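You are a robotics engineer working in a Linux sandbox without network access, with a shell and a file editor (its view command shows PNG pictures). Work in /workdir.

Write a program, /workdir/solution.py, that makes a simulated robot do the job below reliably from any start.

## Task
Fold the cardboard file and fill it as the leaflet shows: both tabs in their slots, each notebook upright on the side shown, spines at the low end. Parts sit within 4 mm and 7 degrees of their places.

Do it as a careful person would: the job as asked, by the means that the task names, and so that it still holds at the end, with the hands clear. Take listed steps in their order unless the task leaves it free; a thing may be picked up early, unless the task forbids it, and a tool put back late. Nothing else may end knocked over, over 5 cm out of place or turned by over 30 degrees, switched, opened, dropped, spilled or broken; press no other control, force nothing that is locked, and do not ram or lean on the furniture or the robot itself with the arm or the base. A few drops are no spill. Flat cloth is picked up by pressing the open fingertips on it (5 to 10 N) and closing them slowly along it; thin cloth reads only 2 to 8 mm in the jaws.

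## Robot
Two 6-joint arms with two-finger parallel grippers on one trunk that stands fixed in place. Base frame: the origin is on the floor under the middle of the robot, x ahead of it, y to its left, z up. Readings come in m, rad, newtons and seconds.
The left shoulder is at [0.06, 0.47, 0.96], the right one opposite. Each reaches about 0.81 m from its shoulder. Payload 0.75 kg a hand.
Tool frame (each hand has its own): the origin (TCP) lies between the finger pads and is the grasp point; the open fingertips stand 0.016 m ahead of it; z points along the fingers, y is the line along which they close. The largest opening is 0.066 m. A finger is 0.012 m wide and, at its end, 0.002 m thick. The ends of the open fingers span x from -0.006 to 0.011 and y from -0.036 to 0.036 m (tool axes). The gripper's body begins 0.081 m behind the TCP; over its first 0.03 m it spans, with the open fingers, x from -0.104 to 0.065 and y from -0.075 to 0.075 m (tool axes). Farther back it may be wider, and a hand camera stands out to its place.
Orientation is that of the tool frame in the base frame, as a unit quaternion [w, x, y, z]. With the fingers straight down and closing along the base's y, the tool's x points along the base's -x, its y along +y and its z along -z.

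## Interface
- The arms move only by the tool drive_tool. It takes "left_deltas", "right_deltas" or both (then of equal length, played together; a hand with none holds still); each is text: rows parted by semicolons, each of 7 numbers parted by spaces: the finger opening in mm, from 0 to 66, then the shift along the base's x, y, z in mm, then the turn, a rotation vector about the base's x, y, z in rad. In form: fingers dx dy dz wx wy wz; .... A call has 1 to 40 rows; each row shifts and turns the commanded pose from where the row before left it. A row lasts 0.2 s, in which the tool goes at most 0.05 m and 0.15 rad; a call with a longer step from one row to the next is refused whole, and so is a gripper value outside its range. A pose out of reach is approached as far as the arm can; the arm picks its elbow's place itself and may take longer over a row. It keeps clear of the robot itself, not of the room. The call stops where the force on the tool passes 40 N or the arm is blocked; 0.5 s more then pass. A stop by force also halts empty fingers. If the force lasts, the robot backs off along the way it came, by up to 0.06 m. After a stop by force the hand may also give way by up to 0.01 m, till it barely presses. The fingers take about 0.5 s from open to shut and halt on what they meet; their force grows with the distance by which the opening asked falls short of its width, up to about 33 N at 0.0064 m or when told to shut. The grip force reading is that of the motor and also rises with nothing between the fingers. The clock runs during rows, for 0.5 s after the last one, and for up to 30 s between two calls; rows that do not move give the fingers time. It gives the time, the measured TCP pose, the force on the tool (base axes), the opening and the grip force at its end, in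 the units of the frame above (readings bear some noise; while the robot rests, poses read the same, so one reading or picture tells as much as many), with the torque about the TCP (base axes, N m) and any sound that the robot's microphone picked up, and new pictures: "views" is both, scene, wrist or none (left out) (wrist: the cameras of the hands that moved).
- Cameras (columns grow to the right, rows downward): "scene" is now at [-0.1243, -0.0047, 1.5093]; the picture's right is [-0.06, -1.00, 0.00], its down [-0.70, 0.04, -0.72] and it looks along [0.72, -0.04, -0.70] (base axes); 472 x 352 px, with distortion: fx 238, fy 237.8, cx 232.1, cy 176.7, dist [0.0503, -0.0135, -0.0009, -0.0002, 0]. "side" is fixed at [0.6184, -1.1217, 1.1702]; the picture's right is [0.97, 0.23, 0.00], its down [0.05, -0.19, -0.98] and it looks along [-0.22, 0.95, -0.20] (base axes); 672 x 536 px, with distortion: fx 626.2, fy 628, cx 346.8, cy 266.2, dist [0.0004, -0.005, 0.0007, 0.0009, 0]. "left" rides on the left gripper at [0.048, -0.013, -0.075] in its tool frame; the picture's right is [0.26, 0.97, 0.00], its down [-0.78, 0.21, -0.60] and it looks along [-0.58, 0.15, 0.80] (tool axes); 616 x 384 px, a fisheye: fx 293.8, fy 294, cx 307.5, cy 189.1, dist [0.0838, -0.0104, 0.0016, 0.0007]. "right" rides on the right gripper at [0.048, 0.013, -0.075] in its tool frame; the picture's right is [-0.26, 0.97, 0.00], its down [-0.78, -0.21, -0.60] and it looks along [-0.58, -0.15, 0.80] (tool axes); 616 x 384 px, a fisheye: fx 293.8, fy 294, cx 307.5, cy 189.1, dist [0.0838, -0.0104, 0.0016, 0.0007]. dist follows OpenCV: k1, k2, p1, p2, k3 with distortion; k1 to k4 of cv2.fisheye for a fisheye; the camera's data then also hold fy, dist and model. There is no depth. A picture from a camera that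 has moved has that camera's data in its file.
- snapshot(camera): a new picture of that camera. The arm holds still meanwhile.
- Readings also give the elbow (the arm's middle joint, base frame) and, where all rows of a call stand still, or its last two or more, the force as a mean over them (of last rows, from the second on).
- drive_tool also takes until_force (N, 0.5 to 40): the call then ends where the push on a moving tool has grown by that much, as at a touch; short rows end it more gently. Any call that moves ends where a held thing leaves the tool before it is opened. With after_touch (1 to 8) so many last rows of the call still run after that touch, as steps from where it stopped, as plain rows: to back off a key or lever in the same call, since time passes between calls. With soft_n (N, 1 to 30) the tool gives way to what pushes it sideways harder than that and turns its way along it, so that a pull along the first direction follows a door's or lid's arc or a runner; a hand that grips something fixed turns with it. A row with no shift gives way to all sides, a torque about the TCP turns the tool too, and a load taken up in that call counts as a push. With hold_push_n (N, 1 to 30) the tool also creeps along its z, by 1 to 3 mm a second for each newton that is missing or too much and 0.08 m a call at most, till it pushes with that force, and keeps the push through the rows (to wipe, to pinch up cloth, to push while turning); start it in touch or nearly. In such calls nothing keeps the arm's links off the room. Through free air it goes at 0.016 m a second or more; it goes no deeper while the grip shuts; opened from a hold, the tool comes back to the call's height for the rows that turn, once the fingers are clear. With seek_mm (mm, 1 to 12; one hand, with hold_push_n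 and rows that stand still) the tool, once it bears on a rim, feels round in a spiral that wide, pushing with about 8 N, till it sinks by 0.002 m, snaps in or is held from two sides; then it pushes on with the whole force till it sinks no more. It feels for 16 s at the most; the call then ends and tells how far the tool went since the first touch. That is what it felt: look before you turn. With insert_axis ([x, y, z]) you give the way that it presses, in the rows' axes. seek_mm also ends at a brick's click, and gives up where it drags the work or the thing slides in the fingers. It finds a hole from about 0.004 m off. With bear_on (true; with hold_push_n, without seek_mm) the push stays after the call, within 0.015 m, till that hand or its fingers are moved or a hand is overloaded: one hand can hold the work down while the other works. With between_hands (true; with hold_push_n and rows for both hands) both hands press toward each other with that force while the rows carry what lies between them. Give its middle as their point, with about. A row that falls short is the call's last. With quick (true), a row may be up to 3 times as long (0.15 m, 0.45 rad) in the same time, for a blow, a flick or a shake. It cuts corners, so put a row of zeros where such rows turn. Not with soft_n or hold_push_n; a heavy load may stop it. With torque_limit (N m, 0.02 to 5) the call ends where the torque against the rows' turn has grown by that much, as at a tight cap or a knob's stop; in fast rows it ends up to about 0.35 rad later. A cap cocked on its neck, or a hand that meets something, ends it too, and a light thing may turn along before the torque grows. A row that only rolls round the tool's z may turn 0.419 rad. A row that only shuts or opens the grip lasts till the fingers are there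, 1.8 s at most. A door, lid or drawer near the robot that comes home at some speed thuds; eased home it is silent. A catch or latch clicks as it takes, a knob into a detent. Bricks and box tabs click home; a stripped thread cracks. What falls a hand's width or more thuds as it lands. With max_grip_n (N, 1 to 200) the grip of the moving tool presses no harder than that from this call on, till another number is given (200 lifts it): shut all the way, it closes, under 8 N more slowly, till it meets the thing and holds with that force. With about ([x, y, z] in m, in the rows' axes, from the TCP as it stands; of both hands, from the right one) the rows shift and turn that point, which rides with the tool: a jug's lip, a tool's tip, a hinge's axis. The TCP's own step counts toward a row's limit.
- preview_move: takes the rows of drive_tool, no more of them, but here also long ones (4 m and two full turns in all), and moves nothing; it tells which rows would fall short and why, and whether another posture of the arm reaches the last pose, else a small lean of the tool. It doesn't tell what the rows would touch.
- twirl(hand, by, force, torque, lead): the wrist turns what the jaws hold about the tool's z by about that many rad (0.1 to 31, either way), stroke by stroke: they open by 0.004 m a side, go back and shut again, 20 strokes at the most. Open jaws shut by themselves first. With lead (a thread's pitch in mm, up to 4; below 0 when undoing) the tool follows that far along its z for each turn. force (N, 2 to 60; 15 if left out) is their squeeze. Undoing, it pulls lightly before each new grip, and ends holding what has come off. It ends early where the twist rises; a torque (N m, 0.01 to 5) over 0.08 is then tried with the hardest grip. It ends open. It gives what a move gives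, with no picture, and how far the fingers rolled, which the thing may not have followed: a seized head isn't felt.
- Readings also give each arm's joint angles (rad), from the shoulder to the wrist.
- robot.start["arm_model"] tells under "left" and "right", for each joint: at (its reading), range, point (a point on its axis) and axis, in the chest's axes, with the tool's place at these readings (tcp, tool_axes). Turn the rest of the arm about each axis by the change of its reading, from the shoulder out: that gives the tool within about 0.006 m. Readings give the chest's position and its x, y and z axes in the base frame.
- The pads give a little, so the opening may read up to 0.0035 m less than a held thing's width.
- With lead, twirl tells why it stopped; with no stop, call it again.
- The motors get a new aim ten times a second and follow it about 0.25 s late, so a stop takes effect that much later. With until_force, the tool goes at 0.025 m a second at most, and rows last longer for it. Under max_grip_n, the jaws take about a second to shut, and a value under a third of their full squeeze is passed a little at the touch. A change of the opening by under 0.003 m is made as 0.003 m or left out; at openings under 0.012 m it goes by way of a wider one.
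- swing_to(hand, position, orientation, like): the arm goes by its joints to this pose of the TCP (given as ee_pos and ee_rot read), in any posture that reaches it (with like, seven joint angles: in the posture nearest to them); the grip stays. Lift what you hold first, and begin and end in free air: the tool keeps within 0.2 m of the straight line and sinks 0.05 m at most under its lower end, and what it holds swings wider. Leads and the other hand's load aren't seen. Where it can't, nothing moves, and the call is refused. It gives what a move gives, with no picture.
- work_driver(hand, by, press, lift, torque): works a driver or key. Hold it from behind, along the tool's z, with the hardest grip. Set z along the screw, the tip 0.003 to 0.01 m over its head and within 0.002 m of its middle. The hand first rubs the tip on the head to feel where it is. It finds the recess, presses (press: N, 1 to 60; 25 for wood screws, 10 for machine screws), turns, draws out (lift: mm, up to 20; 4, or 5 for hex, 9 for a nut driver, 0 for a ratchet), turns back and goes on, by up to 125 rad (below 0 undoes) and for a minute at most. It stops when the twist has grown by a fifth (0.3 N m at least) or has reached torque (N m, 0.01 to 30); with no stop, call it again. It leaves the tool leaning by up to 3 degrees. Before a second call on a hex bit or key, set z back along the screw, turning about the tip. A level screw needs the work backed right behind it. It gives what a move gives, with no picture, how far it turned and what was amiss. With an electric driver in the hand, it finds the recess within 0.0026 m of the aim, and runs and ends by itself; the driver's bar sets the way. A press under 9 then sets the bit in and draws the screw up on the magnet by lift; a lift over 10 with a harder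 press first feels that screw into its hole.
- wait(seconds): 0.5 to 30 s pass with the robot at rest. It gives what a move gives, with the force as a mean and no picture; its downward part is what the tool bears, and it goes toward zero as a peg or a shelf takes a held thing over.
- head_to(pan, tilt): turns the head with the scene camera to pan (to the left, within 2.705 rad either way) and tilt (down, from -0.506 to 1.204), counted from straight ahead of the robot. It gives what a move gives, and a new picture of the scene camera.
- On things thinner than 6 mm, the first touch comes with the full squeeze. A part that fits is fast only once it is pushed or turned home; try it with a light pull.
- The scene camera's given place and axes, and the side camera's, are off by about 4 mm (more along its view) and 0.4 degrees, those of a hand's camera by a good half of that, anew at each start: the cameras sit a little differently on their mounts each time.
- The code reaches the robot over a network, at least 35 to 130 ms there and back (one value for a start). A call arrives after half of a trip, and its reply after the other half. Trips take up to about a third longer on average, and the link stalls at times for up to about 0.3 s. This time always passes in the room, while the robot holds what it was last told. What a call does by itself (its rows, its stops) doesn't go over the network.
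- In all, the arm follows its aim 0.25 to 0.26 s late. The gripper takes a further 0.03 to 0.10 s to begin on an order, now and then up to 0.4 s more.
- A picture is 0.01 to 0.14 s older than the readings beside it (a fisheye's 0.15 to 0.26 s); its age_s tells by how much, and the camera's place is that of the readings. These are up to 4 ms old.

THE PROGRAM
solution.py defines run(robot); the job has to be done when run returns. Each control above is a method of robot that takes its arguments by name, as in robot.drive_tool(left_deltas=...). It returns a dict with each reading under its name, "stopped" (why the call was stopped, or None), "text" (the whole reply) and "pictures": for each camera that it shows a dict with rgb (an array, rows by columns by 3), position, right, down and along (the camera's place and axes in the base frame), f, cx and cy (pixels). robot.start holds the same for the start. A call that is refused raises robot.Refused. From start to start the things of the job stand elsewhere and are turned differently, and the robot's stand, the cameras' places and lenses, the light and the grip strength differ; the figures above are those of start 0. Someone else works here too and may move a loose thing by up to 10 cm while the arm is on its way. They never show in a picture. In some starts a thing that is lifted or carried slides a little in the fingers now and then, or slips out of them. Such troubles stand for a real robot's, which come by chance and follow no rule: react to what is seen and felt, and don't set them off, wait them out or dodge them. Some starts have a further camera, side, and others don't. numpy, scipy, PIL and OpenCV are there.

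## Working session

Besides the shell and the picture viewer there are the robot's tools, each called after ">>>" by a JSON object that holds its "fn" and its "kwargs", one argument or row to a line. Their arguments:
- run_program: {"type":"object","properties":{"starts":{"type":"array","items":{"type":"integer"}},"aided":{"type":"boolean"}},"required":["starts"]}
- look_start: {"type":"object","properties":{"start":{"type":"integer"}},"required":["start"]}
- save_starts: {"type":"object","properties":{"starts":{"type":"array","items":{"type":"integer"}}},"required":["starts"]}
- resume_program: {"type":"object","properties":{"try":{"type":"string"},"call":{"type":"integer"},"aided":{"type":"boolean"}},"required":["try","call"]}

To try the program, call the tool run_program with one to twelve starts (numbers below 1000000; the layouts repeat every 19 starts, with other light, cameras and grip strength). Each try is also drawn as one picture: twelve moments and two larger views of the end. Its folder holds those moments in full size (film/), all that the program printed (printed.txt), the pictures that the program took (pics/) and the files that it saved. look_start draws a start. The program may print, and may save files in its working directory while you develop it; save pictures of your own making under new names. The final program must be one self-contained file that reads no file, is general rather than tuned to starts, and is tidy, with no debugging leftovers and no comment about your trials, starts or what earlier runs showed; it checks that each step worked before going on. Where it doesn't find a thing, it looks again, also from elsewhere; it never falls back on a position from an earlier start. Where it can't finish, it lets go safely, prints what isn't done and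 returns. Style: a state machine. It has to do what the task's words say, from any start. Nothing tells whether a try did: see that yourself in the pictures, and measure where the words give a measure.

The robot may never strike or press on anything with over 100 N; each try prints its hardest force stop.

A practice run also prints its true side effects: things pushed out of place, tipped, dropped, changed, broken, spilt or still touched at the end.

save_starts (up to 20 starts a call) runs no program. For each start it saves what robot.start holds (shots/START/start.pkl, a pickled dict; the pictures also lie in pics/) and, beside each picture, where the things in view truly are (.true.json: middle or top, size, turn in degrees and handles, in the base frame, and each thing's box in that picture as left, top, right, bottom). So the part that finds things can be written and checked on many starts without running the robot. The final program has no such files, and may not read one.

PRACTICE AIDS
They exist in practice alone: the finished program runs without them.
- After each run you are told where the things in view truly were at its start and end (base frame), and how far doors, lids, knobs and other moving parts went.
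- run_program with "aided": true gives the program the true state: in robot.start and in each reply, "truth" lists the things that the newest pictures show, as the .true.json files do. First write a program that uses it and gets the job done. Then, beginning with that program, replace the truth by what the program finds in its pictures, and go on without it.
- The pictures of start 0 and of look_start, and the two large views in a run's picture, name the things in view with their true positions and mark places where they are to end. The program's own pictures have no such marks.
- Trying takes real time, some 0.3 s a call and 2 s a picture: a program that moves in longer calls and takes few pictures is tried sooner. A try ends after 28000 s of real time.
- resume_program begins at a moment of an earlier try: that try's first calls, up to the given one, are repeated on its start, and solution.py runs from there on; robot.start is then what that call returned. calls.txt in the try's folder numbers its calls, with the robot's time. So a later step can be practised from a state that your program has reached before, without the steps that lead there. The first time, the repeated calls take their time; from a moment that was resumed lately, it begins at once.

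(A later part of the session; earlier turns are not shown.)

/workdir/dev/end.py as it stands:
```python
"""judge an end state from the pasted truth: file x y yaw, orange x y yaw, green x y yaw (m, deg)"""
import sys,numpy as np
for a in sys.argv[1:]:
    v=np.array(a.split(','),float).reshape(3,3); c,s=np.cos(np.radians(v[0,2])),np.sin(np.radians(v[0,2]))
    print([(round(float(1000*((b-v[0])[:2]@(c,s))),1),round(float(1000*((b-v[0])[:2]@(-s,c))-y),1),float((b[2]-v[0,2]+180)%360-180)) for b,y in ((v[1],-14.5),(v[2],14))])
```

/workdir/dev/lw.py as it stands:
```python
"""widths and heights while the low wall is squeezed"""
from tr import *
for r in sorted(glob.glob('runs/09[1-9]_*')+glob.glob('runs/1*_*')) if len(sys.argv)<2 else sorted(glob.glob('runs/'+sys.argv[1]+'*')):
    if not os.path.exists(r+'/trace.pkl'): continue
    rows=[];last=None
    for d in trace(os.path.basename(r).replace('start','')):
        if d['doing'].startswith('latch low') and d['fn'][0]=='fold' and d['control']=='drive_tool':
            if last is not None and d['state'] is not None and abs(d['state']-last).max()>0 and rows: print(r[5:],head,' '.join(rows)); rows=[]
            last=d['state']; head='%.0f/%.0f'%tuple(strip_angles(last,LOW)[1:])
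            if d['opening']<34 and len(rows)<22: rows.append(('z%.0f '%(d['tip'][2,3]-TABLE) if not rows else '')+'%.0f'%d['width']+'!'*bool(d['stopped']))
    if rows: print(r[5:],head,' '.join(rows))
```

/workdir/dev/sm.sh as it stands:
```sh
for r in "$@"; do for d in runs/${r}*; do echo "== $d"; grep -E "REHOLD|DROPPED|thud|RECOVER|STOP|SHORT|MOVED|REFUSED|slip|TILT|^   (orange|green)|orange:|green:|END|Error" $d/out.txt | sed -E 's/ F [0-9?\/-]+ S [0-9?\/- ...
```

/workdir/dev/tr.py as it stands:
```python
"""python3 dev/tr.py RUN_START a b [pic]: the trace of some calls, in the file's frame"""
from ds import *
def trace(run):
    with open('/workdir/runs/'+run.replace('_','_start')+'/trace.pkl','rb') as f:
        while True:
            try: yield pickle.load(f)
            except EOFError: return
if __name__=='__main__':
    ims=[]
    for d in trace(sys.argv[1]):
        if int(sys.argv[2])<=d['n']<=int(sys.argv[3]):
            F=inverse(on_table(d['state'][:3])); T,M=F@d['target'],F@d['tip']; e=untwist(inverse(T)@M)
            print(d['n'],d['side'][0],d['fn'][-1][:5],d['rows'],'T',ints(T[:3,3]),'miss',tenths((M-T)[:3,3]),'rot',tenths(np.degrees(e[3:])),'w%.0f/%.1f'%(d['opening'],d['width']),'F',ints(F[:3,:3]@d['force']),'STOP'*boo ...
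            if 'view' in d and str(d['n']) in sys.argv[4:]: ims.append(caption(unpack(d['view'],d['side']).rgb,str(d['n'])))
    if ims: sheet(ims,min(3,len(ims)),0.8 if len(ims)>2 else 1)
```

>>> {"fn": "run_program", "kwargs": {
  "starts": [316,321,314,308,323,311,320,307],
  "aided": true
}}

```text
start 316: the program ran to its end; ended at 1681 s after 887 calls; force stops 0; side effects: none; picture: runs/105_start316/film.png
truly, at the start (base frame, m): cardboard file middle [0.368, 0.283, 0.741], turned -107.0 degrees; orange notebook middle [0.339, -0.138, 0.842], turned 1.0 degrees; green notebook middle [0.34, -0.21, 0.855], turned 1.0 degrees; notebook rack middle [0.339, -0.174, 0.775], turned -89.0 degrees; cardboard file tall inner wall middle [0.283, 0.012, 0.741], turned to -0.0 degrees (shut 90.0, open 0.0); cardboard file tall wall top middle [0.302, 0.071, 0.741], turned to -0.0 degrees (shut 90.0, open 0.0); cardboard file tall outer wall middle [0.321, 0.132, 0.741], turned to -0.0 degrees (shut 90.0, open 0.0); cardboard file second side tall ear middle [0.422, 0.154, 0.741], turned to 0.0 degrees (shut 90.0, open 0.0); cardboard file first side tall ear middle [0.25, 0.207, 0.741], turned to 0.0 degrees (shut 90.0, open 0.0); cardboard file first side middle [0.287, 0.296, 0.741], turned to -0.0 degrees (shut 90.0, open 0.0); cardboard file second side middle [0.443, 0.248, 0.741], turned to -0.0 degrees (shut 90.0, open 0.0); cardboard file first side low ear middle [0.344, 0.403, 0.741], turned to 0.0 degrees (shut 90.0, open 0.0); cardboard file second side low ear middle [0.456, 0.368, 0.741], turned to 0.0 degrees (shut 90.0, open 0.0); cardboard file low outer wall middle [0.406, 0.404, 0.741], turned to 0.0 degrees (shut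 90.0, open 0.0)
truly, at the end (base frame, m): cardboard file middle [0.309, 0.018, 0.741], turned 80.0 degrees; orange notebook middle [0.324, 0.015, 0.835], turned 80.0 degrees; green notebook middle [0.296, 0.021, 0.848], turned 80.0 degrees; blue plug middle [0.482, -0.579, 0.746], turned 0.0 degrees; green plug middle [0.58, -0.577, 0.746], turned 0.0 degrees; green plug middle [0.632, -0.585, 0.746], turned 0.0 degrees
truly, parts that move: cardboard file tall inner wall turns from 90 (shut) to 0 (open) degrees: -0 at the start, -0.1 to 99.3 on the way, 87.6 at the end; cardboard file tall wall top turns from 90 (shut) to 0 (open) degrees: -0 at the start, -0.1 to 156.9 on the way, 92 at the end; cardboard file tall outer wall turns from 90 (shut) to 0 (open) degrees: -0 at the start, -0.9 to 90.8 on the way, 89.8 at the end; cardboard file second side tall ear turns from 90 (shut) to 0 (open) degrees: 0 at the start, -2.1 to 116.9 on the way, 89 at the end; cardboard file first side tall ear turns from 90 (shut) to 0 (open) degrees: 0 at the start, -1.4 to 119.3 on the way, 89 at the end; cardboard file first side turns from 90 (shut) to 0 (open) degrees: -0 at the start, -0 to 121.3 on the way, 90.5 at the end; cardboard file second side turns from 90 (shut) to 0 (open) degrees: -0 at the start, -0 to 123.2 on the way, 90.6 at the end; cardboard file first side low ear turns from 90 (shut) to 0 (open) degrees: 0 at the start, 0 to 120.8 on the way, 89 at the end
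The file is folded and filled.

start 321: the program ran to its end; ended at 1658 s after 883 calls; force stops 0; side effects: none; picture: runs/105_start321/film.png
truly, at the start (base frame, m): cardboard file middle [0.476, 0.315, 0.741], turned -85.0 degrees; orange notebook middle [0.462, -0.075, 0.842], turned -27.0 degrees; green notebook middle [0.429, -0.139, 0.855], turned -27.0 degrees; blue plug middle [0.532, -0.529, 0.746], turned 0.0 degrees; green plug middle [0.63, -0.527, 0.746], turned 0.0 degrees; cardboard file first side tall ear middle [0.395, 0.2, 0.741], turned to 0.0 degrees (shut 90.0, open 0.0); cardboard file first side middle [0.395, 0.297, 0.741], turned to -0.0 degrees (shut 90.0, open 0.0); green plug middle [0.682, -0.535, 0.746], turned 0.0 degrees; cardboard file tall outer wall middle [0.489, 0.158, 0.741], turned to 0.0 degrees (shut 90.0, open 0.0); cardboard file tall wall top middle [0.495, 0.094, 0.741], turned to -0.0 degrees (shut 90.0, open 0.0); cardboard file tall inner wall middle [0.5, 0.032, 0.741], turned to -0.0 degrees (shut 90.0, open 0.0); cardboard file first side low ear middle [0.408, 0.417, 0.741], turned to 0.0 degrees (shut 90.0, open 0.0)
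truly, at the end (base frame, m): cardboard file middle [0.326, 0.093, 0.741], turned 51.0 degrees; orange notebook middle [0.338, 0.082, 0.835], turned 51.0 degrees; green notebook middle [0.314, 0.101, 0.848], turned 51.0 degrees; blue plug middle [0.532, -0.529, 0.746], turned 0.0 degrees; cardboard file tall wall top middle [0.386, 0.166, 0.863], turned to 87.9 degrees (shut 90.0, open 0.0); green plug middle [0.63, -0.527, 0.746], turned 0.0 degrees; cardboard file second side tall ear middle [0.372, 0.177, 0.8], turned to 89.0 degrees (shut 90.0, open 0.0); cardboard file tall outer wall middle [0.388, 0.168, 0.802], turned to 89.8 degrees (shut 90.0, open 0.0); cardboard file tall inner wall middle [0.383, 0.163, 0.803], turned to 91.8 degrees (shut 90.0, open 0.0); cardboard file first side tall ear middle [0.399, 0.155, 0.8], turned to 89.0 degrees (shut 90.0, open 0.0)
truly, parts that move: cardboard file first side tall ear turns from 90 (shut) to 0 (open) degrees: 0 at the start, 0 to 118.6 on the way, 89 at the end; cardboard file first side turns from 90 (shut) to 0 (open) degrees: -0 at the start, -0 to 121.8 on the way, 90.4 at the end; cardboard file tall outer wall turns from 90 (shut) to 0 (open) degrees: 0 at the start, -0.9 to 90.7 on the way, 89.8 at the end; cardboard file tall wall top turns from 90 (shut) to 0 (open) degrees: -0 at the start, -0 to 156.9 on the way, 87.9 at the end; cardboard file tall inner wall turns from 90 (shut) to 0 (open) degrees: -0 at the start, -0 to 102.5 on the way, 91.8 at the end; cardboard file first side low ear turns from 90 (shut) to 0 (open) degrees: 0 at the start, 0 to 121 on the way, 89 at the end; cardboard file low wall top turns from 90 (shut) to 0 (open) degrees: -0 at the start, -0.1 to 128.8 on the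 way, 84.2 at the end; cardboard file low outer wall turns from 90 (shut) to 0 (open) degrees: 0 at the start, -1.6 to 97.6 on the way, 89.5 at the end
The file is folded and filled.

start 314: the program ran to its end; ended at 1965 s after 1040 calls; force stops 0; side effects: none; picture: runs/105_start314/film.png
truly, at the start (base frame, m): cardboard file middle [0.516, 0.28, 0.741], turned -122.0 degrees; orange notebook middle [0.425, -0.144, 0.842], turned 24.0 degrees; green notebook middle [0.454, -0.209, 0.855], turned 24.0 degrees; cardboard file first side tall ear middle [0.383, 0.237, 0.741], turned to 0.0 degrees (shut 90.0, open 0.0); cardboard file tall outer wall middle [0.432, 0.146, 0.741], turned to 0.0 degrees (shut 90.0, open 0.0); cardboard file first side middle [0.441, 0.314, 0.741], turned to -0.0 degrees (shut 90.0, open 0.0); cardboard file tall wall top middle [0.398, 0.092, 0.741], turned to -0.0 degrees (shut 90.0, open 0.0); cardboard file tall inner wall middle [0.365, 0.039, 0.741], turned to -0.0 degrees (shut 90.0, open 0.0); cardboard file second side tall ear middle [0.535, 0.141, 0.741], turned to 0.0 degrees (shut 90.0, open 0.0); blue plug middle [0.582, -0.579, 0.746], turned 0.0 degrees; cardboard file second side middle [0.579, 0.227, 0.741], turned to -0.0 degrees (shut 90.0, open 0.0); cardboard file first side low ear middle [0.524, 0.402, 0.741], turned to 0.0 degrees (shut 90.0, open 0.0); cardboard file low outer wall middle [0.584, 0.387, 0.741], turned to 0.0 degrees (shut 90.0, open 0.0); cardboard file second side low ear middle [0.623, 0.34, 0.741], turned to 0.0 degrees (shut 90.0, open 0.0); cardboard file low wall top middle [0.601, 0.414, 0.741], turned to -0.0 degrees (shut 90.0, open 0.0); green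 plug middle [0.68, -0.577, 0.746], turned 0.0 degrees
truly, at the end (base frame, m): cardboard file middle [0.344, 0.002, 0.741], turned 69.0 degrees; orange notebook middle [0.359, -0.003, 0.835], turned 70.0 degrees; green notebook middle [0.333, 0.008, 0.848], turned 70.0 degrees; blue plug middle [0.582, -0.579, 0.746], turned 0.0 degrees
truly, parts that move: cardboard file first side tall ear turns from 90 (shut) to 0 (open) degrees: 0 at the start, -1.7 to 117.7 on the way, 89 at the end; cardboard file tall outer wall turns from 90 (shut) to 0 (open) degrees: 0 at the start, -0.9 to 90.7 on the way, 89.8 at the end; cardboard file first side turns from 90 (shut) to 0 (open) degrees: -0 at the start, -0 to 121.3 on the way, 89.8 at the end; cardboard file tall wall top turns from 90 (shut) to 0 (open) degrees: -0 at the start, -0.2 to 157.2 on the way, 94.4 at the end; cardboard file tall inner wall turns from 90 (shut) to 0 (open) degrees: -0 at the start, -0.1 to 100.2 on the way, 85.2 at the end; cardboard file second side tall ear turns from 90 (shut) to 0 (open) degrees: 0 at the start, -0.7 to 115.3 on the way, 89 at the end; cardboard file second side turns from 90 (shut) to 0 (open) degrees: -0 at the start, -0.1 to 124.7 on the way, 90.6 at the end; cardboard file first side low ear turns from 90 (shut) to 0 (open) degrees: 0 at the start, 0 to 120.2 on the way, 89 at the end
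The file is folded and filled.

start 308: the program ran to its end; ended at 1674 s after 912 calls; force stops 0; side effects: none; picture: runs/105_start308/film.png
truly, at the start (base frame, m): cardboard file middle [0.415, 0.301, 0.741], turned -108.0 degrees; orange notebook middle [0.38, -0.111, 0.842], turned -25.0 degrees; green notebook middle [0.349, -0.176, 0.855], turned -25.0 degrees; notebook rack middle [0.364, -0.143, 0.775], turned -115.0 degrees; cardboard file tall inner wall middle [0.325, 0.031, 0.741], turned to -0.0 degrees (shut 90.0, open 0.0); cardboard file tall wall top middle [0.345, 0.091, 0.741], turned to -0.0 degrees (shut 90.0, open 0.0); cardboard file tall outer wall middle [0.365, 0.151, 0.741], turned to 0.0 degrees (shut 90.0, open 0.0); cardboard file first side tall ear middle [0.296, 0.227, 0.741], turned to 0.0 degrees (shut 90.0, open 0.0); cardboard file first side middle [0.334, 0.316, 0.741], turned to -0.0 degrees (shut 90.0, open 0.0); cardboard file second side tall ear middle [0.466, 0.17, 0.741], turned to 0.0 degrees (shut 90.0, open 0.0); cardboard file second side middle [0.489, 0.264, 0.741], turned to -0.0 degrees (shut 90.0, open 0.0); cardboard file first side low ear middle [0.394, 0.421, 0.741], turned to 0.0 degrees (shut 90.0, open 0.0); cardboard file low outer wall middle [0.455, 0.421, 0.741], turned to 0.0 degrees (shut 90.0, open 0.0); cardboard file second side low ear middle [0.505, 0.384, 0.741], turned to 0.0 degrees (shut 90.0, open 0.0); cardboard file low wall top middle [0.466, 0.452, 0.741], turned to -0.0 degrees (shut 90.0, open 0.0); file leaflet middle [0.697, 0.23, 0.873], turned -87.0 degrees
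truly, at the end (base frame, m): cardboard file middle [0.277, 0.041, 0.741], turned 70.0 degrees; orange notebook middle [0.291, 0.035, 0.835], turned 71.0 degrees; green notebook middle [0.263, 0.046, 0.848], turned 71.0 degrees; blue plug middle [0.482, -0.579, 0.746], turned 0.0 degrees; green plug middle [0.58, -0.577, 0.746], turned 0.0 degrees; green plug middle [0.632, -0.585, 0.746], turned 0.0 degrees; cardboard file tall wall top middle [0.309, 0.129, 0.862], turned to 94.4 degrees (shut 90.0, open 0.0)
truly, parts that move: cardboard file tall inner wall turns from 90 (shut) to 0 (open) degrees: -0 at the start, -0.1 to 100 on the way, 85.2 at the end; cardboard file tall wall top turns from 90 (shut) to 0 (open) degrees: -0 at the start, -0.1 to 156.8 on the way, 94.4 at the end; cardboard file tall outer wall turns from 90 (shut) to 0 (open) degrees: 0 at the start, -1.5 to 90.8 on the way, 89.8 at the end; cardboard file first side tall ear turns from 90 (shut) to 0 (open) degrees: 0 at the start, 0 to 119.6 on the way, 89 at the end; cardboard file first side turns from 90 (shut) to 0 (open) degrees: -0 at the start, -0 to 121.8 on the way, 90.6 at the end; cardboard file second side tall ear turns from 90 (shut) to 0 (open) degrees: 0 at the start, -1 to 111.3 on the way, 89 at the end; cardboard file second side turns from 90 (shut) to 0 (open) degrees: -0 at the start, -0.1 to 121.5 on the way, 89.6 at the end; cardboard file first side low ear turns from 90 (shut) to 0 (open) degrees: 0 at the start, 0 to 120.8 on the way, 89 at the end
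The file is folded and filled.

start 323: the program ran to its end; ended at 1614 s after 859 calls; force stops 0; side effects: none; picture: runs/105_start323/film.png
truly, at the start (base frame, m): cardboard file middle [0.372, 0.171, 0.741], turned -71.0 degrees; orange notebook middle [0.638, -0.188, 0.842], turned 75.0 degrees; green notebook middle [0.708, -0.207, 0.855], turned 75.0 degrees; cardboard file first side middle [0.298, 0.133, 0.741], turned to -0.0 degrees (shut 90.0, open 0.0); cardboard file first side tall ear middle [0.322, 0.04, 0.741], turned to 0.0 degrees (shut 90.0, open 0.0); cardboard file tall outer wall middle [0.423, 0.022, 0.741], turned to 0.0 degrees (shut 90.0, open 0.0); cardboard file second side middle [0.452, 0.187, 0.741], turned to -0.0 degrees (shut 90.0, open 0.0); cardboard file first side low ear middle [0.281, 0.253, 0.741], turned to 0.0 degrees (shut 90.0, open 0.0); cardboard file second side tall ear middle [0.492, 0.099, 0.741], turned to 0.0 degrees (shut 90.0, open 0.0); cardboard file tall wall top middle [0.444, -0.039, 0.741], turned to -0.0 degrees (shut 90.0, open 0.0); cardboard file low outer wall middle [0.33, 0.291, 0.741], turned to 0.0 degrees (shut 90.0, open 0.0); cardboard file second side low ear middle [0.392, 0.291, 0.741], turned to 0.0 degrees (shut 90.0, open 0.0); cardboard file low wall top middle [0.32, 0.321, 0.741], turned to -0.0 degrees (shut 90.0, open 0.0); cardboard file tall inner wall middle [0.465, -0.098, 0.741], turned to -0.0 degrees (shut 90.0, open 0.0); cardboard file low inner wall middle [0.309, 0.351, 0.741], turned to -0.0 degrees (shut 90.0, open 0.0); file leaflet middle [0.635, 0.355, 0.873], turned -46.0 degrees
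truly, at the end (base frame, m): cardboard file middle [0.38, 0.072, 0.741], turned 101.0 degrees; orange notebook middle [0.392, 0.076, 0.835], turned 102.0 degrees; green notebook middle [0.364, 0.07, 0.848], turned 101.0 degrees; file leaflet middle [0.635, 0.355, 0.873], turned -46.0 degrees; cardboard file tall wall top middle [0.362, 0.165, 0.862], turned to 94.8 degrees (shut 90.0, open 0.0); blue cloth middle [0.459, 0.672, 0.761], its own corners [[0.413, 0.766, 0.741], [0.438, 0.656, 0.741], [0.512, 0.544, 0.741], [0.497, 0.773, 0.744]], 24% lying open; cardboard file first side tall ear middle [0.38, 0.168, 0.8], turned to 89.0 degrees (shut 90.0, open 0.0); cardboard file tall outer wall middle [0.362, 0.168, 0.802], turned to 89.8 degrees (shut 90.0, open 0.0); cardboard file tall inner wall middle [0.363, 0.161, 0.803], turned to 84.9 degrees (shut 90.0, open 0.0)
truly, parts that move: cardboard file first side turns from 90 (shut) to 0 (open) degrees: -0 at the start, -0 to 120.8 on the way, 89.5 at the end; cardboard file first side tall ear turns from 90 (shut) to 0 (open) degrees: 0 at the start, -0.6 to 112.4 on the way, 89 at the end; cardboard file tall outer wall turns from 90 (shut) to 0 (open) degrees: 0 at the start, -1.1 to 91.2 on the way, 89.8 at the end; cardboard file second side turns from 90 (shut) to 0 (open) degrees: -0 at the start, -0.1 to 108.5 on the way, 89.6 at the end; cardboard file first side low ear turns from 90 (shut) to 0 (open) degrees: 0 at the start, 0 to 117.7 on the way, 89 at the end; cardboard file second side tall ear turns from 90 (shut) to 0 (open) degrees: 0 at the start, 0 to 118.2 on the way, 89 at the end; cardboard file tall wall top turns from 90 (shut) to 0 (open) degrees: -0 at the start, -0.3 to 156.7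 on the way, 94.8 at the end; cardboard file low outer wall turns from 90 (shut) to 0 (open) degrees: 0 at the start, -5.5 to 96.7 on the way, 89.5 at the end
The file is folded and filled.

start 311: the program ran to its end; ended at 2218 s after 1176 calls; force stops 2, the hardest at 40 N; side effects: none; picture: runs/105_start311/film.png
truly, at the start (base frame, m): cardboard file middle [0.38, 0.31, 0.741], turned -78.0 degrees; orange notebook middle [0.413, -0.097, 0.842], turned -30.0 degrees; green notebook middle [0.377, -0.159, 0.855], turned -30.0 degrees; blue plug middle [0.432, -0.529, 0.746], turned 0.0 degrees; green plug middle [0.53, -0.527, 0.746], turned 0.0 degrees; cardboard file first side tall ear middle [0.314, 0.187, 0.741], turned to 0.0 degrees (shut 90.0, open 0.0); cardboard file first side middle [0.303, 0.282, 0.741], turned to -0.0 degrees (shut 90.0, open 0.0); green plug middle [0.582, -0.535, 0.746], turned 0.0 degrees; cardboard file tall outer wall middle [0.412, 0.155, 0.741], turned to 0.0 degrees (shut 90.0, open 0.0); cardboard file second side middle [0.463, 0.315, 0.741], turned to -0.0 degrees (shut 90.0, open 0.0); cardboard file second side tall ear middle [0.49, 0.223, 0.741], turned to 0.0 degrees (shut 90.0, open 0.0); cardboard file tall wall top middle [0.425, 0.093, 0.741], turned to -0.0 degrees (shut 90.0, open 0.0); cardboard file first side low ear middle [0.302, 0.403, 0.741], turned to 0.0 degrees (shut 90.0, open 0.0); file leaflet middle [0.647, 0.248, 0.873], turned -85.0 degrees; cardboard file low outer wall middle [0.355, 0.434, 0.741], turned to 0.0 degrees (shut 90.0, open 0.0); cardboard file second side low ear middle [0.416, 0.427, 0.741], turned to 0.0 degrees (shut 90.0, open 0.0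)
truly, at the end (base frame, m): cardboard file middle [0.267, 0.037, 0.741], turned 80.0 degrees; orange notebook middle [0.282, 0.035, 0.835], turned 80.0 degrees; green notebook middle [0.254, 0.041, 0.848], turned 80.0 degrees; blue plug middle [0.432, -0.529, 0.746], turned 0.0 degrees; green plug middle [0.53, -0.527, 0.746], turned 0.0 degrees; green plug middle [0.582, -0.535, 0.746], turned 0.0 degrees; file leaflet middle [0.648, 0.247, 0.873], turned -86.0 degrees
truly, parts that move: cardboard file first side tall ear turns from 90 (shut) to 0 (open) degrees: 0 at the start, 0 to 118.6 on the way, 89 at the end; cardboard file first side turns from 90 (shut) to 0 (open) degrees: -0 at the start, -0 to 121.4 on the way, 89.5 at the end; cardboard file tall outer wall turns from 90 (shut) to 0 (open) degrees: 0 at the start, -1.1 to 90.1 on the way, 89.8 at the end; cardboard file second side turns from 90 (shut) to 0 (open) degrees: -0 at the start, -0.1 to 121.5 on the way, 90.6 at the end; cardboard file second side tall ear turns from 90 (shut) to 0 (open) degrees: 0 at the start, -1.3 to 110.2 on the way, 89 at the end; cardboard file tall wall top turns from 90 (shut) to 0 (open) degrees: -0 at the start, -0.1 to 156.9 on the way, 91.6 at the end; cardboard file first side low ear turns from 90 (shut) to 0 (open) degrees: 0 at the start, 0 to 120.3 on the way, 89 at the end; cardboard file low outer wall turns from 90 (shut) to 0 (open) degrees: 0 at the start, -2.2 to 99.9 on the way, 89.5 at the end
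The file is folded and filled.

start 320: the program ran to its end; ended at 2263 s after 1242 calls; force stops 0; side effects: none; picture: runs/105_start320/film.png
truly, at the start (base frame, m): cardboard file middle [0.359, 0.267, 0.741], turned -39.0 degrees; orange notebook middle [0.581, -0.05, 0.842], turned 62.0 degrees; green notebook middle [0.645, -0.084, 0.855], turned 62.0 degrees; cardboard file first side middle [0.317, 0.196, 0.741], turned to -0.0 degrees (shut 90.0, open 0.0); cardboard file second side middle [0.419, 0.323, 0.741], turned to -0.0 degrees (shut 90.0, open 0.0); cardboard file first side tall ear middle [0.386, 0.129, 0.741], turned to 0.0 degrees (shut 90.0, open 0.0); cardboard file first side low ear middle [0.239, 0.288, 0.741], turned to 0.0 degrees (shut 90.0, open 0.0); cardboard file tall outer wall middle [0.482, 0.168, 0.741], turned to 0.0 degrees (shut 90.0, open 0.0); cardboard file low outer wall middle [0.26, 0.346, 0.741], turned to 0.0 degrees (shut 90.0, open 0.0); cardboard file second side tall ear middle [0.499, 0.269, 0.741], turned to 0.0 degrees (shut 90.0, open 0.0); cardboard file second side low ear middle [0.312, 0.38, 0.741], turned to 0.0 degrees (shut 90.0, open 0.0); cardboard file low wall top middle [0.235, 0.366, 0.741], turned to -0.0 degrees (shut 90.0, open 0.0); file leaflet middle [0.601, 0.394, 0.873], turned -40.0 degrees; cardboard file tall wall top middle [0.532, 0.128, 0.741], turned to -0.0 degrees (shut 90.0, open 0.0); cardboard file low inner wall middle [0.21, 0.386, 0.741], turned to -0.0 degrees (shut 90.0, open 0.0); cardboard file tall inner wall middle [0.58, 0.089, 0.741], turned to -0.0 degrees (shut 90.0, open 0.0)
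truly, at the end (base frame, m): cardboard file middle [0.364, 0.014, 0.741], turned 9.0 degrees; orange notebook middle [0.366, 0.001, 0.835], turned 9.0 degrees; green notebook middle [0.362, 0.027, 0.848], turned 9.0 degrees; file leaflet middle [0.601, 0.394, 0.873], turned -40.0 degrees; blue cloth middle [0.389, 0.743, 0.761], its own corners [[0.342, 0.836, 0.741], [0.367, 0.726, 0.741], [0.441, 0.614, 0.741], [0.426, 0.844, 0.744]], 24% lying open
truly, parts that move: cardboard file first side turns from 90 (shut) to 0 (open) degrees: -0 at the start, -0 to 123.1 on the way, 90.6 at the end; cardboard file second side turns from 90 (shut) to 0 (open) degrees: -0 at the start, -0 to 122.4 on the way, 89.9 at the end; cardboard file first side tall ear turns from 90 (shut) to 0 (open) degrees: 0 at the start, -3.2 to 110.1 on the way, 89 at the end; cardboard file first side low ear turns from 90 (shut) to 0 (open) degrees: 0 at the start, 0 to 118.4 on the way, 89 at the end; cardboard file tall outer wall turns from 90 (shut) to 0 (open) degrees: 0 at the start, -1 to 91 on the way, 89.8 at the end; cardboard file low outer wall turns from 90 (shut) to 0 (open) degrees: 0 at the start, -2.3 to 95.9 on the way, 89.5 at the end; cardboard file second side tall ear turns from 90 (shut) to 0 (open) degrees: 0 at the start, -0.4 to 117.5 on the way, 89 at the end; cardboard file second side low ear turns from 90 (shut) to 0 (open) degrees: 0 at the start, 0 to 116.4 on the way, 89 at the end
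Trouble: what the hand came for does not look as it did
Trouble: the green notebook is not where it should be
The file is folded and filled.

start 307: the program ran to its end; ended at 1853 s after 988 calls; force stops 3, the hardest at 40 N; side effects: none; picture: runs/105_start307/film.png
truly, at the start (base frame, m): cardboard file middle [0.37, 0.34, 0.741], turned -88.0 degrees; orange notebook middle [0.361, -0.11, 0.842], turned 34.0 degrees; green notebook middle [0.401, -0.169, 0.855], turned 34.0 degrees; notebook rack middle [0.381, -0.139, 0.775], turned -56.0 degrees; cardboard file tall inner wall middle [0.378, 0.056, 0.741], turned to -0.0 degrees (shut 90.0, open 0.0); cardboard file tall wall top middle [0.376, 0.118, 0.741], turned to -0.0 degrees (shut 90.0, open 0.0); cardboard file tall outer wall middle [0.374, 0.182, 0.741], turned to 0.0 degrees (shut 90.0, open 0.0); cardboard file first side tall ear middle [0.283, 0.23, 0.741], turned to 0.0 degrees (shut 90.0, open 0.0); cardboard file first side middle [0.289, 0.326, 0.741], turned to -0.0 degrees (shut 90.0, open 0.0); cardboard file second side tall ear middle [0.463, 0.235, 0.741], turned to 0.0 degrees (shut 90.0, open 0.0); cardboard file second side middle [0.452, 0.331, 0.741], turned to -0.0 degrees (shut 90.0, open 0.0); cardboard file first side low ear middle [0.308, 0.445, 0.741], turned to 0.0 degrees (shut 90.0, open 0.0)
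truly, at the end (base frame, m): cardboard file middle [0.262, 0.02, 0.741], turned 100.0 degrees; orange notebook middle [0.278, 0.021, 0.835], turned 100.0 degrees; green notebook middle [0.25, 0.015, 0.848], turned 100.0 degrees; blue plug middle [0.432, -0.529, 0.746], turned 0.0 degrees; green plug middle [0.53, -0.527, 0.746], turned 0.0 degrees; green plug middle [0.582, -0.535, 0.746], turned 0.0 degrees; file leaflet middle [0.64, 0.282, 0.873], turned -72.0 degrees
truly, parts that move: cardboard file tall inner wall turns from 90 (shut) to 0 (open) degrees: -0 at the start, -0.3 to 110.9 on the way, 88.5 at the end; cardboard file tall wall top turns from 90 (shut) to 0 (open) degrees: -0 at the start, -0.2 to 156.9 on the way, 91.2 at the end; cardboard file tall outer wall turns from 90 (shut) to 0 (open) degrees: 0 at the start, -1 to 92.3 on the way, 89.8 at the end; cardboard file first side tall ear turns from 90 (shut) to 0 (open) degrees: 0 at the start, 0 to 117.1 on the way, 89 at the end; cardboard file first side turns from 90 (shut) to 0 (open) degrees: -0 at the start, -0 to 121.7 on the way, 90.3 at the end; cardboard file second side tall ear turns from 90 (shut) to 0 (open) degrees: 0 at the start, 0 to 116.9 on the way, 89 at the end; cardboard file second side turns from 90 (shut) to 0 (open) degrees: -0 at the start, -0.1 to 121.4 on the way, 90.6 at the end; cardboard file first side low ear turns from 90 (shut) to 0 (open) degrees: 0 at the start, 0 to 120.6 on the way, 89 at the end
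The file is folded and filled.
```

```bash
cd /workdir; python3 dev/end.py 0.309,0.018,80,0.324,0.015,80,0.296,0.021,80 0.326,0.093,51,0.338,0.082,51,0.314,0.101,51 0.344,0.002,69,0.359,-0.003,70,0.333,0.008,70 0.277,0.041,70,0.291,0.035,71,0.263,0.046,71 0.38,0.072,101,0.392,0.076,102,0.364,0.07,101 0.267,0.037,80,0.282,0.035,80,0.254,0.041,80 0.364,0.014,9,0.366,0.001,9,0.362,0.027,9 0.262,0.02,100,0.278,0.021,100,0.25,0.015,100; python3 dev/lw.py 105; for d in runs/105*; do echo == $d; grep -E "REHOLD|thud|RECOVER|STOP|SHORT|MOVED|REFUSED|TILT|FAILED|LOST" $d/out.txt | sed -E 's/ +/ /g' | cut -c1-200; grep -E "^ *[0-9]+ " $d/out.txt | awk '{n=$2" "$3" "$4" "$5; sub(/[:@].*/,"",n); if (n!~/slide/) c[n]++} END {for (k in c) if (c[k]>1) printf "%s x%d; ", k, c[k]; print ""}'; done
```

```text
[(-0.3, -0.8, 0.0), (0.7, -0.7, 0.0)]
[(-1.0, -1.7, 0.0), (-1.3, 0.4, 0.0)]
[(0.7, -1.3, 1.0), (1.7, -1.6, 1.0)]
[(-0.8, -0.7, 1.0), (-0.1, 0.9, 1.0)]
[(1.6, 2.0, 1.0), (1.1, 2.1, 0.0)]
[(0.6, -0.6, 0.0), (1.7, -0.5, 0.0)]
[(-0.1, 1.3, 0.0), (0.1, -0.8, 0.0)]
[(-1.8, -1.4, 0.0), (-2.8, -1.3, 0.0)]
105_start307 69/15 z12 33 29 27 22! 17! 17 11! 11! 8 14 14 9 9 14 20
105_start308 69/15 z10 33 29 25 20 17 14 13! 12 8 14 14 9 9 14 20
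105_start311 70/17 z11 33 27 27 22! 19 16 13 13 8 14 14 9 9 14 20
105_start314 68/15 z11 33 28 27 22! 19 16! 12 10 8 14 14 8 9 14 20
105_start316 67/16 z12 33 26 27 21! 19! 14 13! 10 8 14 14 9 8 14 20
105_start320 64/11 z11 34 28! 28 27 27 27 27 27 27 8 8 8 8 13 8 8 14 14 8 9 14 20
105_start321 73/8 z10 33 28 27 22! 18 16 13! 10 8 14 14 9 9 14 20
105_start323 67/13 z11 31 29! 28 27 27 27 27 27 27 15 15 15 9 13 9 8 14 13 8 9 14 19
== runs/105_start307
 73 lift first low ear:0(0.40) @366,338,-88 F 0/27/0 S 0/0/0 L 0/0/0 T 0/0/0 v4 STOP the force on the tool passed its limit at 40 N
 119 lift second low ear:0(0.27) @368,326,-87 F 20/27/0 S 0/15/0 L 0/0/0 T 0/0/0 v3 STOP the force on the tool passed its limit at 40 N
 230 slide l 360,200,-50 @362,199,-49 F 20/27/0 S 21/26/0 L 0/0/0 T 0/0/0? STOP the force on the tool passed its limit at 40 N
lift second low ear x2; lift second side x2; 
== runs/105_start308
 99 lift first side:1(0.46) @415,290,-108 F 22/26/0 S 0/0/0 L 1/0/0 T 0/0/0 v3 REFUSED swing_to it found no way there; nothing moved

== runs/105_start311
 71 lift first low ear:0(0.38) @373,317,-78 F 0/0/0 S 0/0/0 L 0/0/0 T 0/0/0 v3 STOP the force on the tool passed its limit at 40 N
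 156 lift first low ear:2(0.41) @361,388,-89 F 0/19/0 S 0/0/0 L 0/0/0 T 0/0/0 STOP the force on the tool passed its limit at 40 N
lift first side x4; adjust orange  x2; lift first low ear x4; 
== runs/105_start314
 green r2 true tilt 0.0 err 0.7,0.3,-1.3 yaw -0.1 seen 0.0,0.0 UNLOAD STOP
lift second low ear x2; lift first low ear x2; green x2; 
== runs/105_start316

== runs/105_start320
 143 lift second side:4(0.27) @404,161,-81 F 20/29/0 S 0/28/0 L 0/0/0 T 0/0/0 MOVED? RECOVER(what the hand came for does not look as it did)
 green r4 true tilt 0.0 FAILED 
 952 (look) @377,17,8 F 91/89/89 S 91/89/89 L 90/86/94 T 90/95/85 (file err 0.4,1.3,0.1) RECOVER(the green notebook is not where it should be)
lift second side x2; 
== runs/105_start321

== runs/105_start323
```

```bash
cd /workdir; sed -n 1,20p runs/105_start311/out.txt | sed -E 's/ +/ /g; s/ L .*T [0-9?\/-]+//' | cut -c1-150; echo; sed -n 1,12p runs/105_start307/out.txt | sed -E 's/ +/ /g; s/ L .*T [0-9?\/-]+//' | cut -c1-150; sh dev/sm.sh 105_start314 105_start311 105_start307 105_start320 | grep -v "lift\|latch"
```

```text
 50 begin @371,318,-78 F 0/0/0 S 0/0/0 
 71 lift first low ear:0(0.38) @373,317,-78 F 0/0/0 S 0/0/0 v3 STOP the force on the tool passed its limit at 40 N
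 93 lift first low ear:1(0.38) @375,306,-77 F 0/19/0 S 0/0/0 v3 
 119 lift first side:4(0.20) @378,285,-78 F 0/13/0 S 0/0/0 v3 
 137 slide l 360,400,-90 @360,398,-90 F 0/13/0 S 0/0/0 
 156 lift first low ear:2(0.41) @361,388,-89 F 0/19/0 S 0/0/0 STOP the force on the tool passed its limit at 40 N
 181 lift first side:1(0.32) @362,380,-88 F 0/12/0 S 0/0/0 v3 
 202 lift first low ear:0(0.40) @362,375,-87 F 0/35/0 S 0/0/0 v3 
 227 lift first side:5(0.32) @368,350,-84 F 0/27/0 S 0/0/0 v3 
 253 lift first side:4(0.27) @368,346,-84 F 20/35/0 S 1/0/0 v3 
 272 lift second low ear:0(0.62) @367,342,-84 F 20/35/0 S 0/27/0 
 297 lift second side:0(0.39) @371,335,-85 F 20/35/0 S 22/27/0 
 316 slide l 400,460,-120 @403,461,-120 F 19/35/0 S 22/27/0 
 339 raise first side:6(0.24) @393,458,-119 F 48/35/0 S 23/27/1 
 363 fold first side:0(0.31) @396,458,-119 F 64/18/0 S 22/27/1 
 386 raise second side:7(0.22) @394,456,-119 F 61/18/0 S 49/27/1 
 405 slide l 380,420,-90 @382,420,-90 F 61/18/0 S 49/27/1 
 428 fold second side:0(0.42) @381,418,-91 F 61/18/0 S 64/16/1 
 450 fold first tall ear:0(0.38) @380,420,-89 F 61/18/63 S 63/16/1 v4 
 467 fold second tall ear:2(0.31) @371,416,-86 F 60/18/63 S 57/16/58 

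 50 begin @367,339,-88 F 0/0/0 S 0/0/0 
 73 lift first low ear:0(0.40) @366,338,-88 F 0/27/0 S 0/0/0 v4 STOP the force on the tool passed its limit at 40 N
 98 lift first side:1(0.37) @367,328,-87 F 20/27/0 S 0/1/0 
 119 lift second low ear:0(0.27) @368,326,-87 F 20/27/0 S 0/15/0 v3 STOP the force on the tool passed its limit at 40 N
 140 lift second low ear:1(0.22) @367,322,-87 F 20/27/0 S 0/25/0 v3 
 158 slide l 360,200,-60 @361,198,-60 F 20/27/0 S 0/25/0 
 185 lift second side:1(0.41) @368,164,-64 F 20/27/0 S 0/19/0 v3 slip
 210 lift second side:0(0.34) @374,157,-65 F 20/27/0 S 21/26/0 
 230 slide l 360,200,-50 @362,199,-49 F 20/27/0 S 21/26/0 STOP the force on the tool passed its limit at 40 N
 253 raise first side:5(0.46) @358,195,-49 F 45/27/0 S 21/26/0 
 271 slide l 340,460,-110 @339,458,-110 F 45/27/0 S 21/26/0 
 296 fold first side:0(0.46) @341,459,-110 F 64/16/0 S 21/26/0 
== runs/105_start314
 orange r2 err -0.2,1.3,-0.1 yaw 0.2 
 orange held2 @2.0,10.7,160.5 yaw -0.4 err -0.3,0.3,-0.2 yaw 0.2 
 orange held2 @-0.3,5.5,148.5 yaw 0.6 tilt 1.0 err -0.4,0.0,-1.9 yaw -0.4 (file err -0.2,-0.6,0.4)
 orange l3 @0.2,-0.9,-0.5 yaw 0.6 err 0.1,0.2,0.3 yaw -0.4 (file err -0.0,0.1,-0.2 v4)
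 782 orange:(15, 3),(0, 160),0(0.40) @338,2,70 (file err 0.1,-0.7,0.7) (file err -0.1,-0.4,0.5)
 orange l2 @0.2,-0.9,-0.5 yaw 0.6 err 0.6,0.1,-0.5 yaw -0.4 
 green r2 err 0.3,-0.4,-0.8 yaw -0.0 
 green held2 @1.5,12.7,212.0 yaw 0.6 err -1.3,-0.4,-1.6 yaw 0.3 
 green held2 @2.8,-5.0,152.0 yaw -0.4 err -0.3,1.1,-0.7 yaw 0.5 (file err -0.3,-0.4,0.1)
 green l2 @-0.3,0.3,0.0 yaw 0.6 err 0.7,-0.1,-0.8 yaw -0.2 (file err -0.0,-0.3,0.3)
 873 green:(30, 5),(0, 212),0(0.51) @338,2,70 (file err -0.2,-0.4,0.2) (file err 0.1,-0.2,0.2)
 orange l4 @0.2,-1.0,-0.5 yaw 0.6 err 4.9,-0.1,0.4 yaw 0.1 
 green l2 @-0.3,0.3,0.0 yaw 0.6 err 0.1,0.2,-1.6 yaw -0.3 
 green r2 err 0.7,0.3,-1.3 yaw -0.1 UNLOAD STOP
 orange l2 @0.2,-1.0,-0.5 yaw 0.6 err 0.6,-0.2,-0.3 yaw -0.5 
 green r2 err -1.0,0.1,-0.6 yaw 0.1 
 green held2 @-185.9,10.6,154.0 yaw 0.6 tilt 1.0 err -2.6,-2.0,-3.4 yaw -0.6 
 green held2 @3.9,-2.4,153.0 yaw 0.6 err -1.1,-0.5,-1.2 yaw -0.3 (file err -0.4,0.1,0.3)
 green l2 @1.3,-1.3,0.0 yaw 0.6 err -0.5,0.2,-1.0 yaw 0.3 (file err 0.1,-0.6,0.5)
1025 green:(30, 5),(185, 156),0(0.61) @338,2,70 v3 (file err -0.1,-0.8,0.4 v3) (file err 0.2,-0.2,-0.0)
 orange l4 @0.1,-1.0,-0.5 yaw 0.6 err -0.0,0.2,-0.3 yaw -0.3 
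 green l2 @1.3,-1.3,0.0 yaw 0.6 err -0.2,0.5,-1.0 yaw 0.3 
END (look) sim 1965 real 2585 cpu 493
== runs/105_start311
 orange r2 err 0.4,-0.7,0.7 yaw -0.1 
 orange held2 @-1.1,8.3,160.5 yaw 0.2 err -0.1,0.2,-0.5 yaw 0.0 
 orange held2 @0.6,4.5,149.5 yaw 0.2 tilt 1.0 err -1.0,0.8,-1.1 yaw 0.4 (file err 0.2,-0.7,0.3)
 orange l2 @1.7,-0.8,-0.5 yaw 0.4 err 0.6,-0.1,0.2 yaw 0.1 (file err 0.3,-0.4,0.3)
 918 orange:(15, 3),(0, 160),0(0.39) @259,42,80 (file err -0.3,2.2,-0.9) (file err 0.6,-0.5,0.6)
 orange l2 @1.7,-0.8,-0.5 yaw 0.4 err -0.4,-0.0,-0.4 yaw 0.0 
 orange r2 err 0.6,-0.6,0.3 yaw 0.4 
 orange l2 @-1.0,-2.3,-0.5 yaw -0.6 err 0.3,0.9,0.2 yaw -0.5 
 orange l2 @-1.0,-2.3,-0.5 yaw -0.6 err 0.2,1.1,-0.2 yaw -0.2 
 orange r2 err -0.8,0.5,0.2 yaw -0.6 
 orange l2 @0.8,3.5,-0.5 yaw -0.8 err 0.5,-0.0,0.1 yaw 0.1 
 orange l2 @-2.1,-0.1,-0.5 yaw 0.2 err -0.6,0.5,0.1 yaw 0.5 (file err 0.2,-1.2,0.4)
 orange l2 @0.6,-0.6,-0.5 yaw 0.2 err -0.6,0.5,0.0 yaw -0.0 (file err 0.4,-0.8,0.8)
 orange l2 @0.6,-0.6,-0.5 yaw 0.2 err 0.3,0.7,-0.1 yaw -0.2 
 green r2 err -0.3,-0.7,0.1 yaw -0.2 
 green held2 @1.8,14.8,212.0 yaw 0.2 tilt 1.0 err -0.8,1.1,-0.9 yaw 0.2 
 green held2 @2.4,-5.4,151.0 yaw 0.2 err -0.3,0.4,-0.9 yaw -0.4 (file err -0.1,0.1,-0.0)
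 green l2 @1.2,1.5,0.0 yaw 0.2 err -0.0,-0.1,-0.9 yaw 0.3 (file err 0.3,-0.2,0.3)
 green l2 @1.6,-0.5,0.0 yaw 0.2 err 0.1,0.6,-0.8 yaw 0.2 (file err 0.2,-0.8,0.0)
1165 green:(30, 5),(0, 212),0(0.47) @259,44,80 (file err 0.5,-0.1,0.4) (file err 0.5,-0.2,0.3)
 orange l2 @0.7,-0.6,-0.5 yaw 0.2 err 0.0,0.8,0.1 yaw -0.4 
 green l2 @1.6,-0.5,0.0 yaw 0.2 err -0.2,0.0,-1.0 yaw 0.3 
END (look) sim 2218 real 2908 cpu 560
== runs/105_start307
 230 slide l 360,200,-50 @362,199,-49 STOP the force on the tool passed its limit at 40 N
 orange r2 err -0.1,0.0,-0.1 yaw 0.3 
 orange held2 @1.6,8.0,160.5 yaw 0.1 err 0.6,0.4,-0.5 yaw 0.4 
 orange held2 @0.1,5.3,150.5 yaw 0.1 err 0.7,0.6,0.3 yaw 0.2 (file err 0.1,0.2,0.7)
 orange l2 @0.7,-3.0,-0.5 yaw 0.1 err 0.5,0.7,0.4 yaw 0.2 (file err 0.4,-0.1,0.4)
 orange l2 @-1.5,-1.5,-0.5 yaw 0.0 err 0.5,0.9,0.4 yaw 0.0 (file err 0.6,0.0,0.5)
 845 orange:(15, 3),(0, 160),0(0.40) @259,19,100 (file err 0.4,0.4,0.2) (file err 0.3,-0.0,0.3)
 orange l2 @-1.5,-1.5,-0.5 yaw 0.0 err 0.5,1.0,0.4 yaw 0.1 
 green r2 err 0.1,0.2,-1.6 yaw 0.2 
 green held2 @-184.8,13.4,156.0 yaw 0.0 tilt 1.0 err 2.0,0.3,0.3 yaw 0.3 
 green held2 @0.8,-5.1,150.0 yaw 0.1 tilt 1.0 err 0.8,0.4,-0.1 yaw -0.2 (file err 0.4,1.0,-0.1)
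 green l2 @-2.5,-0.5,0.0 yaw 0.1 err 1.0,0.9,-0.3 yaw 0.2 (file err 0.5,-0.1,0.3)
 green l2 @-1.2,1.3,0.0 yaw 0.1 err 0.8,0.7,-0.5 yaw 0.2 (file err 0.5,-0.2,0.3)
 green l2 @-2.7,-1.5,0.0 yaw 0.1 err 1.6,0.5,-0.4 yaw 0.1 (file err 0.2,-0.0,0.2)
 975 green:(15, 3),(185, 156),0(0.46) @259,19,100 (file err 0.9,0.0,0.4) (file err 0.5,-0.3,0.3)
 orange l2 @-1.6,-1.6,-0.5 yaw 0.1 err 0.3,0.8,0.5 yaw 0.2 
 green l2 @-2.7,-1.5,0.0 yaw 0.1 err 0.6,0.6,-0.5 yaw -0.0 
END (look) sim 1853 real 2518 cpu 473
== runs/105_start320
 294 raise second side:4(0.26) @459,147,-10 slip
 orange r4 err -0.7,0.2,0.2 yaw 0.2 
 orange held2 @-0.2,5.1,158.5 yaw -0.3 err -0.1,-1.2,-0.6 yaw -0.6 
 orange held2 @-0.7,8.3,147.5 yaw 0.7 tilt 1.0 err -0.3,-0.9,0.3 yaw -0.4 (file err 0.1,0.5,-0.1)
 orange l2 @0.4,2.0,-0.5 yaw 0.7 err 1.1,-0.1,0.7 yaw -0.6 (file err -0.3,0.8,-0.0)
 orange l3 @-0.2,4.3,-0.5 yaw -0.2 err 0.9,1.7,0.8 yaw 1.1 (file err -0.9,0.1,-0.5)
 orange l2 @-1.6,3.8,-0.5 yaw 1.2 err 0.4,-1.7,0.3 yaw -0.5 (file err -0.5,0.4,-0.2 v3)
 orange l2 @-0.4,5.2,-0.5 yaw 0.4 err -0.0,-0.8,0.4 yaw -0.7 (file err -1.0,-0.2,0.1)
 orange l2 @-0.8,2.2,-0.5 yaw -0.6 err 0.4,-0.7,0.3 yaw -0.3 (file err -0.6,0.8,-0.0)
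 929 orange:(88, -14),(0, 160),0(0.36) @377,17,8 (file err 1.0,1.3,0.0) (file err -0.8,0.6,0.0)
 orange l2 @-0.8,2.2,-0.5 yaw -0.6 err 1.2,-0.1,0.1 yaw 0.3 
 green r4 FAILED 
 952 (look) @377,17,8 (file err 0.4,1.3,0.1) RECOVER(the green notebook is not where it should be)
 orange l2 @-0.8,2.2,-0.5 yaw -0.6 err 2.6,2.1,-2.7 yaw 1.8 
 orange r2 err 1.1,1.0,-1.8 yaw 0.3 
 orange l2 @-2.0,1.3,-0.5 yaw 0.4 err 0.3,-0.7,0.4 yaw -0.3 
 orange l2 @-2.0,1.3,-0.5 yaw 0.4 err 0.0,-1.1,0.9 yaw 0.0 
 green r2 err -0.6,0.6,-1.1 yaw 0.2 
 green held2 @0.1,12.9,210.0 yaw 0.4 err 0.3,-0.4,0.2 yaw -0.5 
 green held2 @-0.4,-3.2,144.0 yaw 0.4 tilt 1.0 err 0.2,-0.0,0.9 yaw -0.1 (file err -0.6,0.5,0.2)
 green l2 @-1.4,3.0,0.0 yaw 0.4 err 0.6,-0.3,-0.3 yaw -0.2 (file err -0.9,-0.0,0.3)
 green l2 @-2.7,1.2,0.0 yaw 0.4 err 0.3,-0.6,-0.1 yaw -0.6 (file err -0.6,0.1,-0.0)
1099 green:(60, 3),(0, 212),2(0.35) @377,17,8 (file err -0.9,0.2,-0.0) (file err -0.8,0.4,0.2)
 orange l4 @-2.0,1.3,-0.5 yaw 0.4 err -1.4,-1.3,0.5 yaw 0.1 
 green l2 @-2.7,1.2,0.0 yaw 0.4 err -1.1,0.7,-0.2 yaw -0.3 
 green r2 err -0.6,-0.5,-0.5 yaw -0.6 
 green l2 @-1.2,0.3,0.0 yaw -0.7 err 0.5,-1.3,-0.4 yaw -0.1 
 green l2 @-1.2,3.5,0.0 yaw -0.1 err 0.9,0.1,-0.3 yaw 0.1 (file err 0.4,1.6,0.1)
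 green l2 @1.8,3.0,0.0 yaw -0.1 err 0.4,0.7,-0.1 yaw -0.4 (file err 1.3,2.0,-0.4)
 green l2 @-5.8,0.1,0.0 yaw -0.1 err 0.7,-0.7,-0.1 yaw -0.6 (file err -0.5,1.2,-0.2)
 green l2 @0.1,-0.8,0.0 yaw -0.1 err -0.2,-1.1,-0.3 yaw -0.1 (file err 0.0,0.7,-0.3)
 orange l4 @-0.0,1.4,-0.5 yaw -0.1 err -0.2,-0.0,0.3 yaw 0.3 
 green l2 @0.1,-0.8,0.0 yaw -0.1 err -0.3,-0.1,-0.6 yaw 0.3 
END (look) sim 2263 real 2969 cpu 603
```

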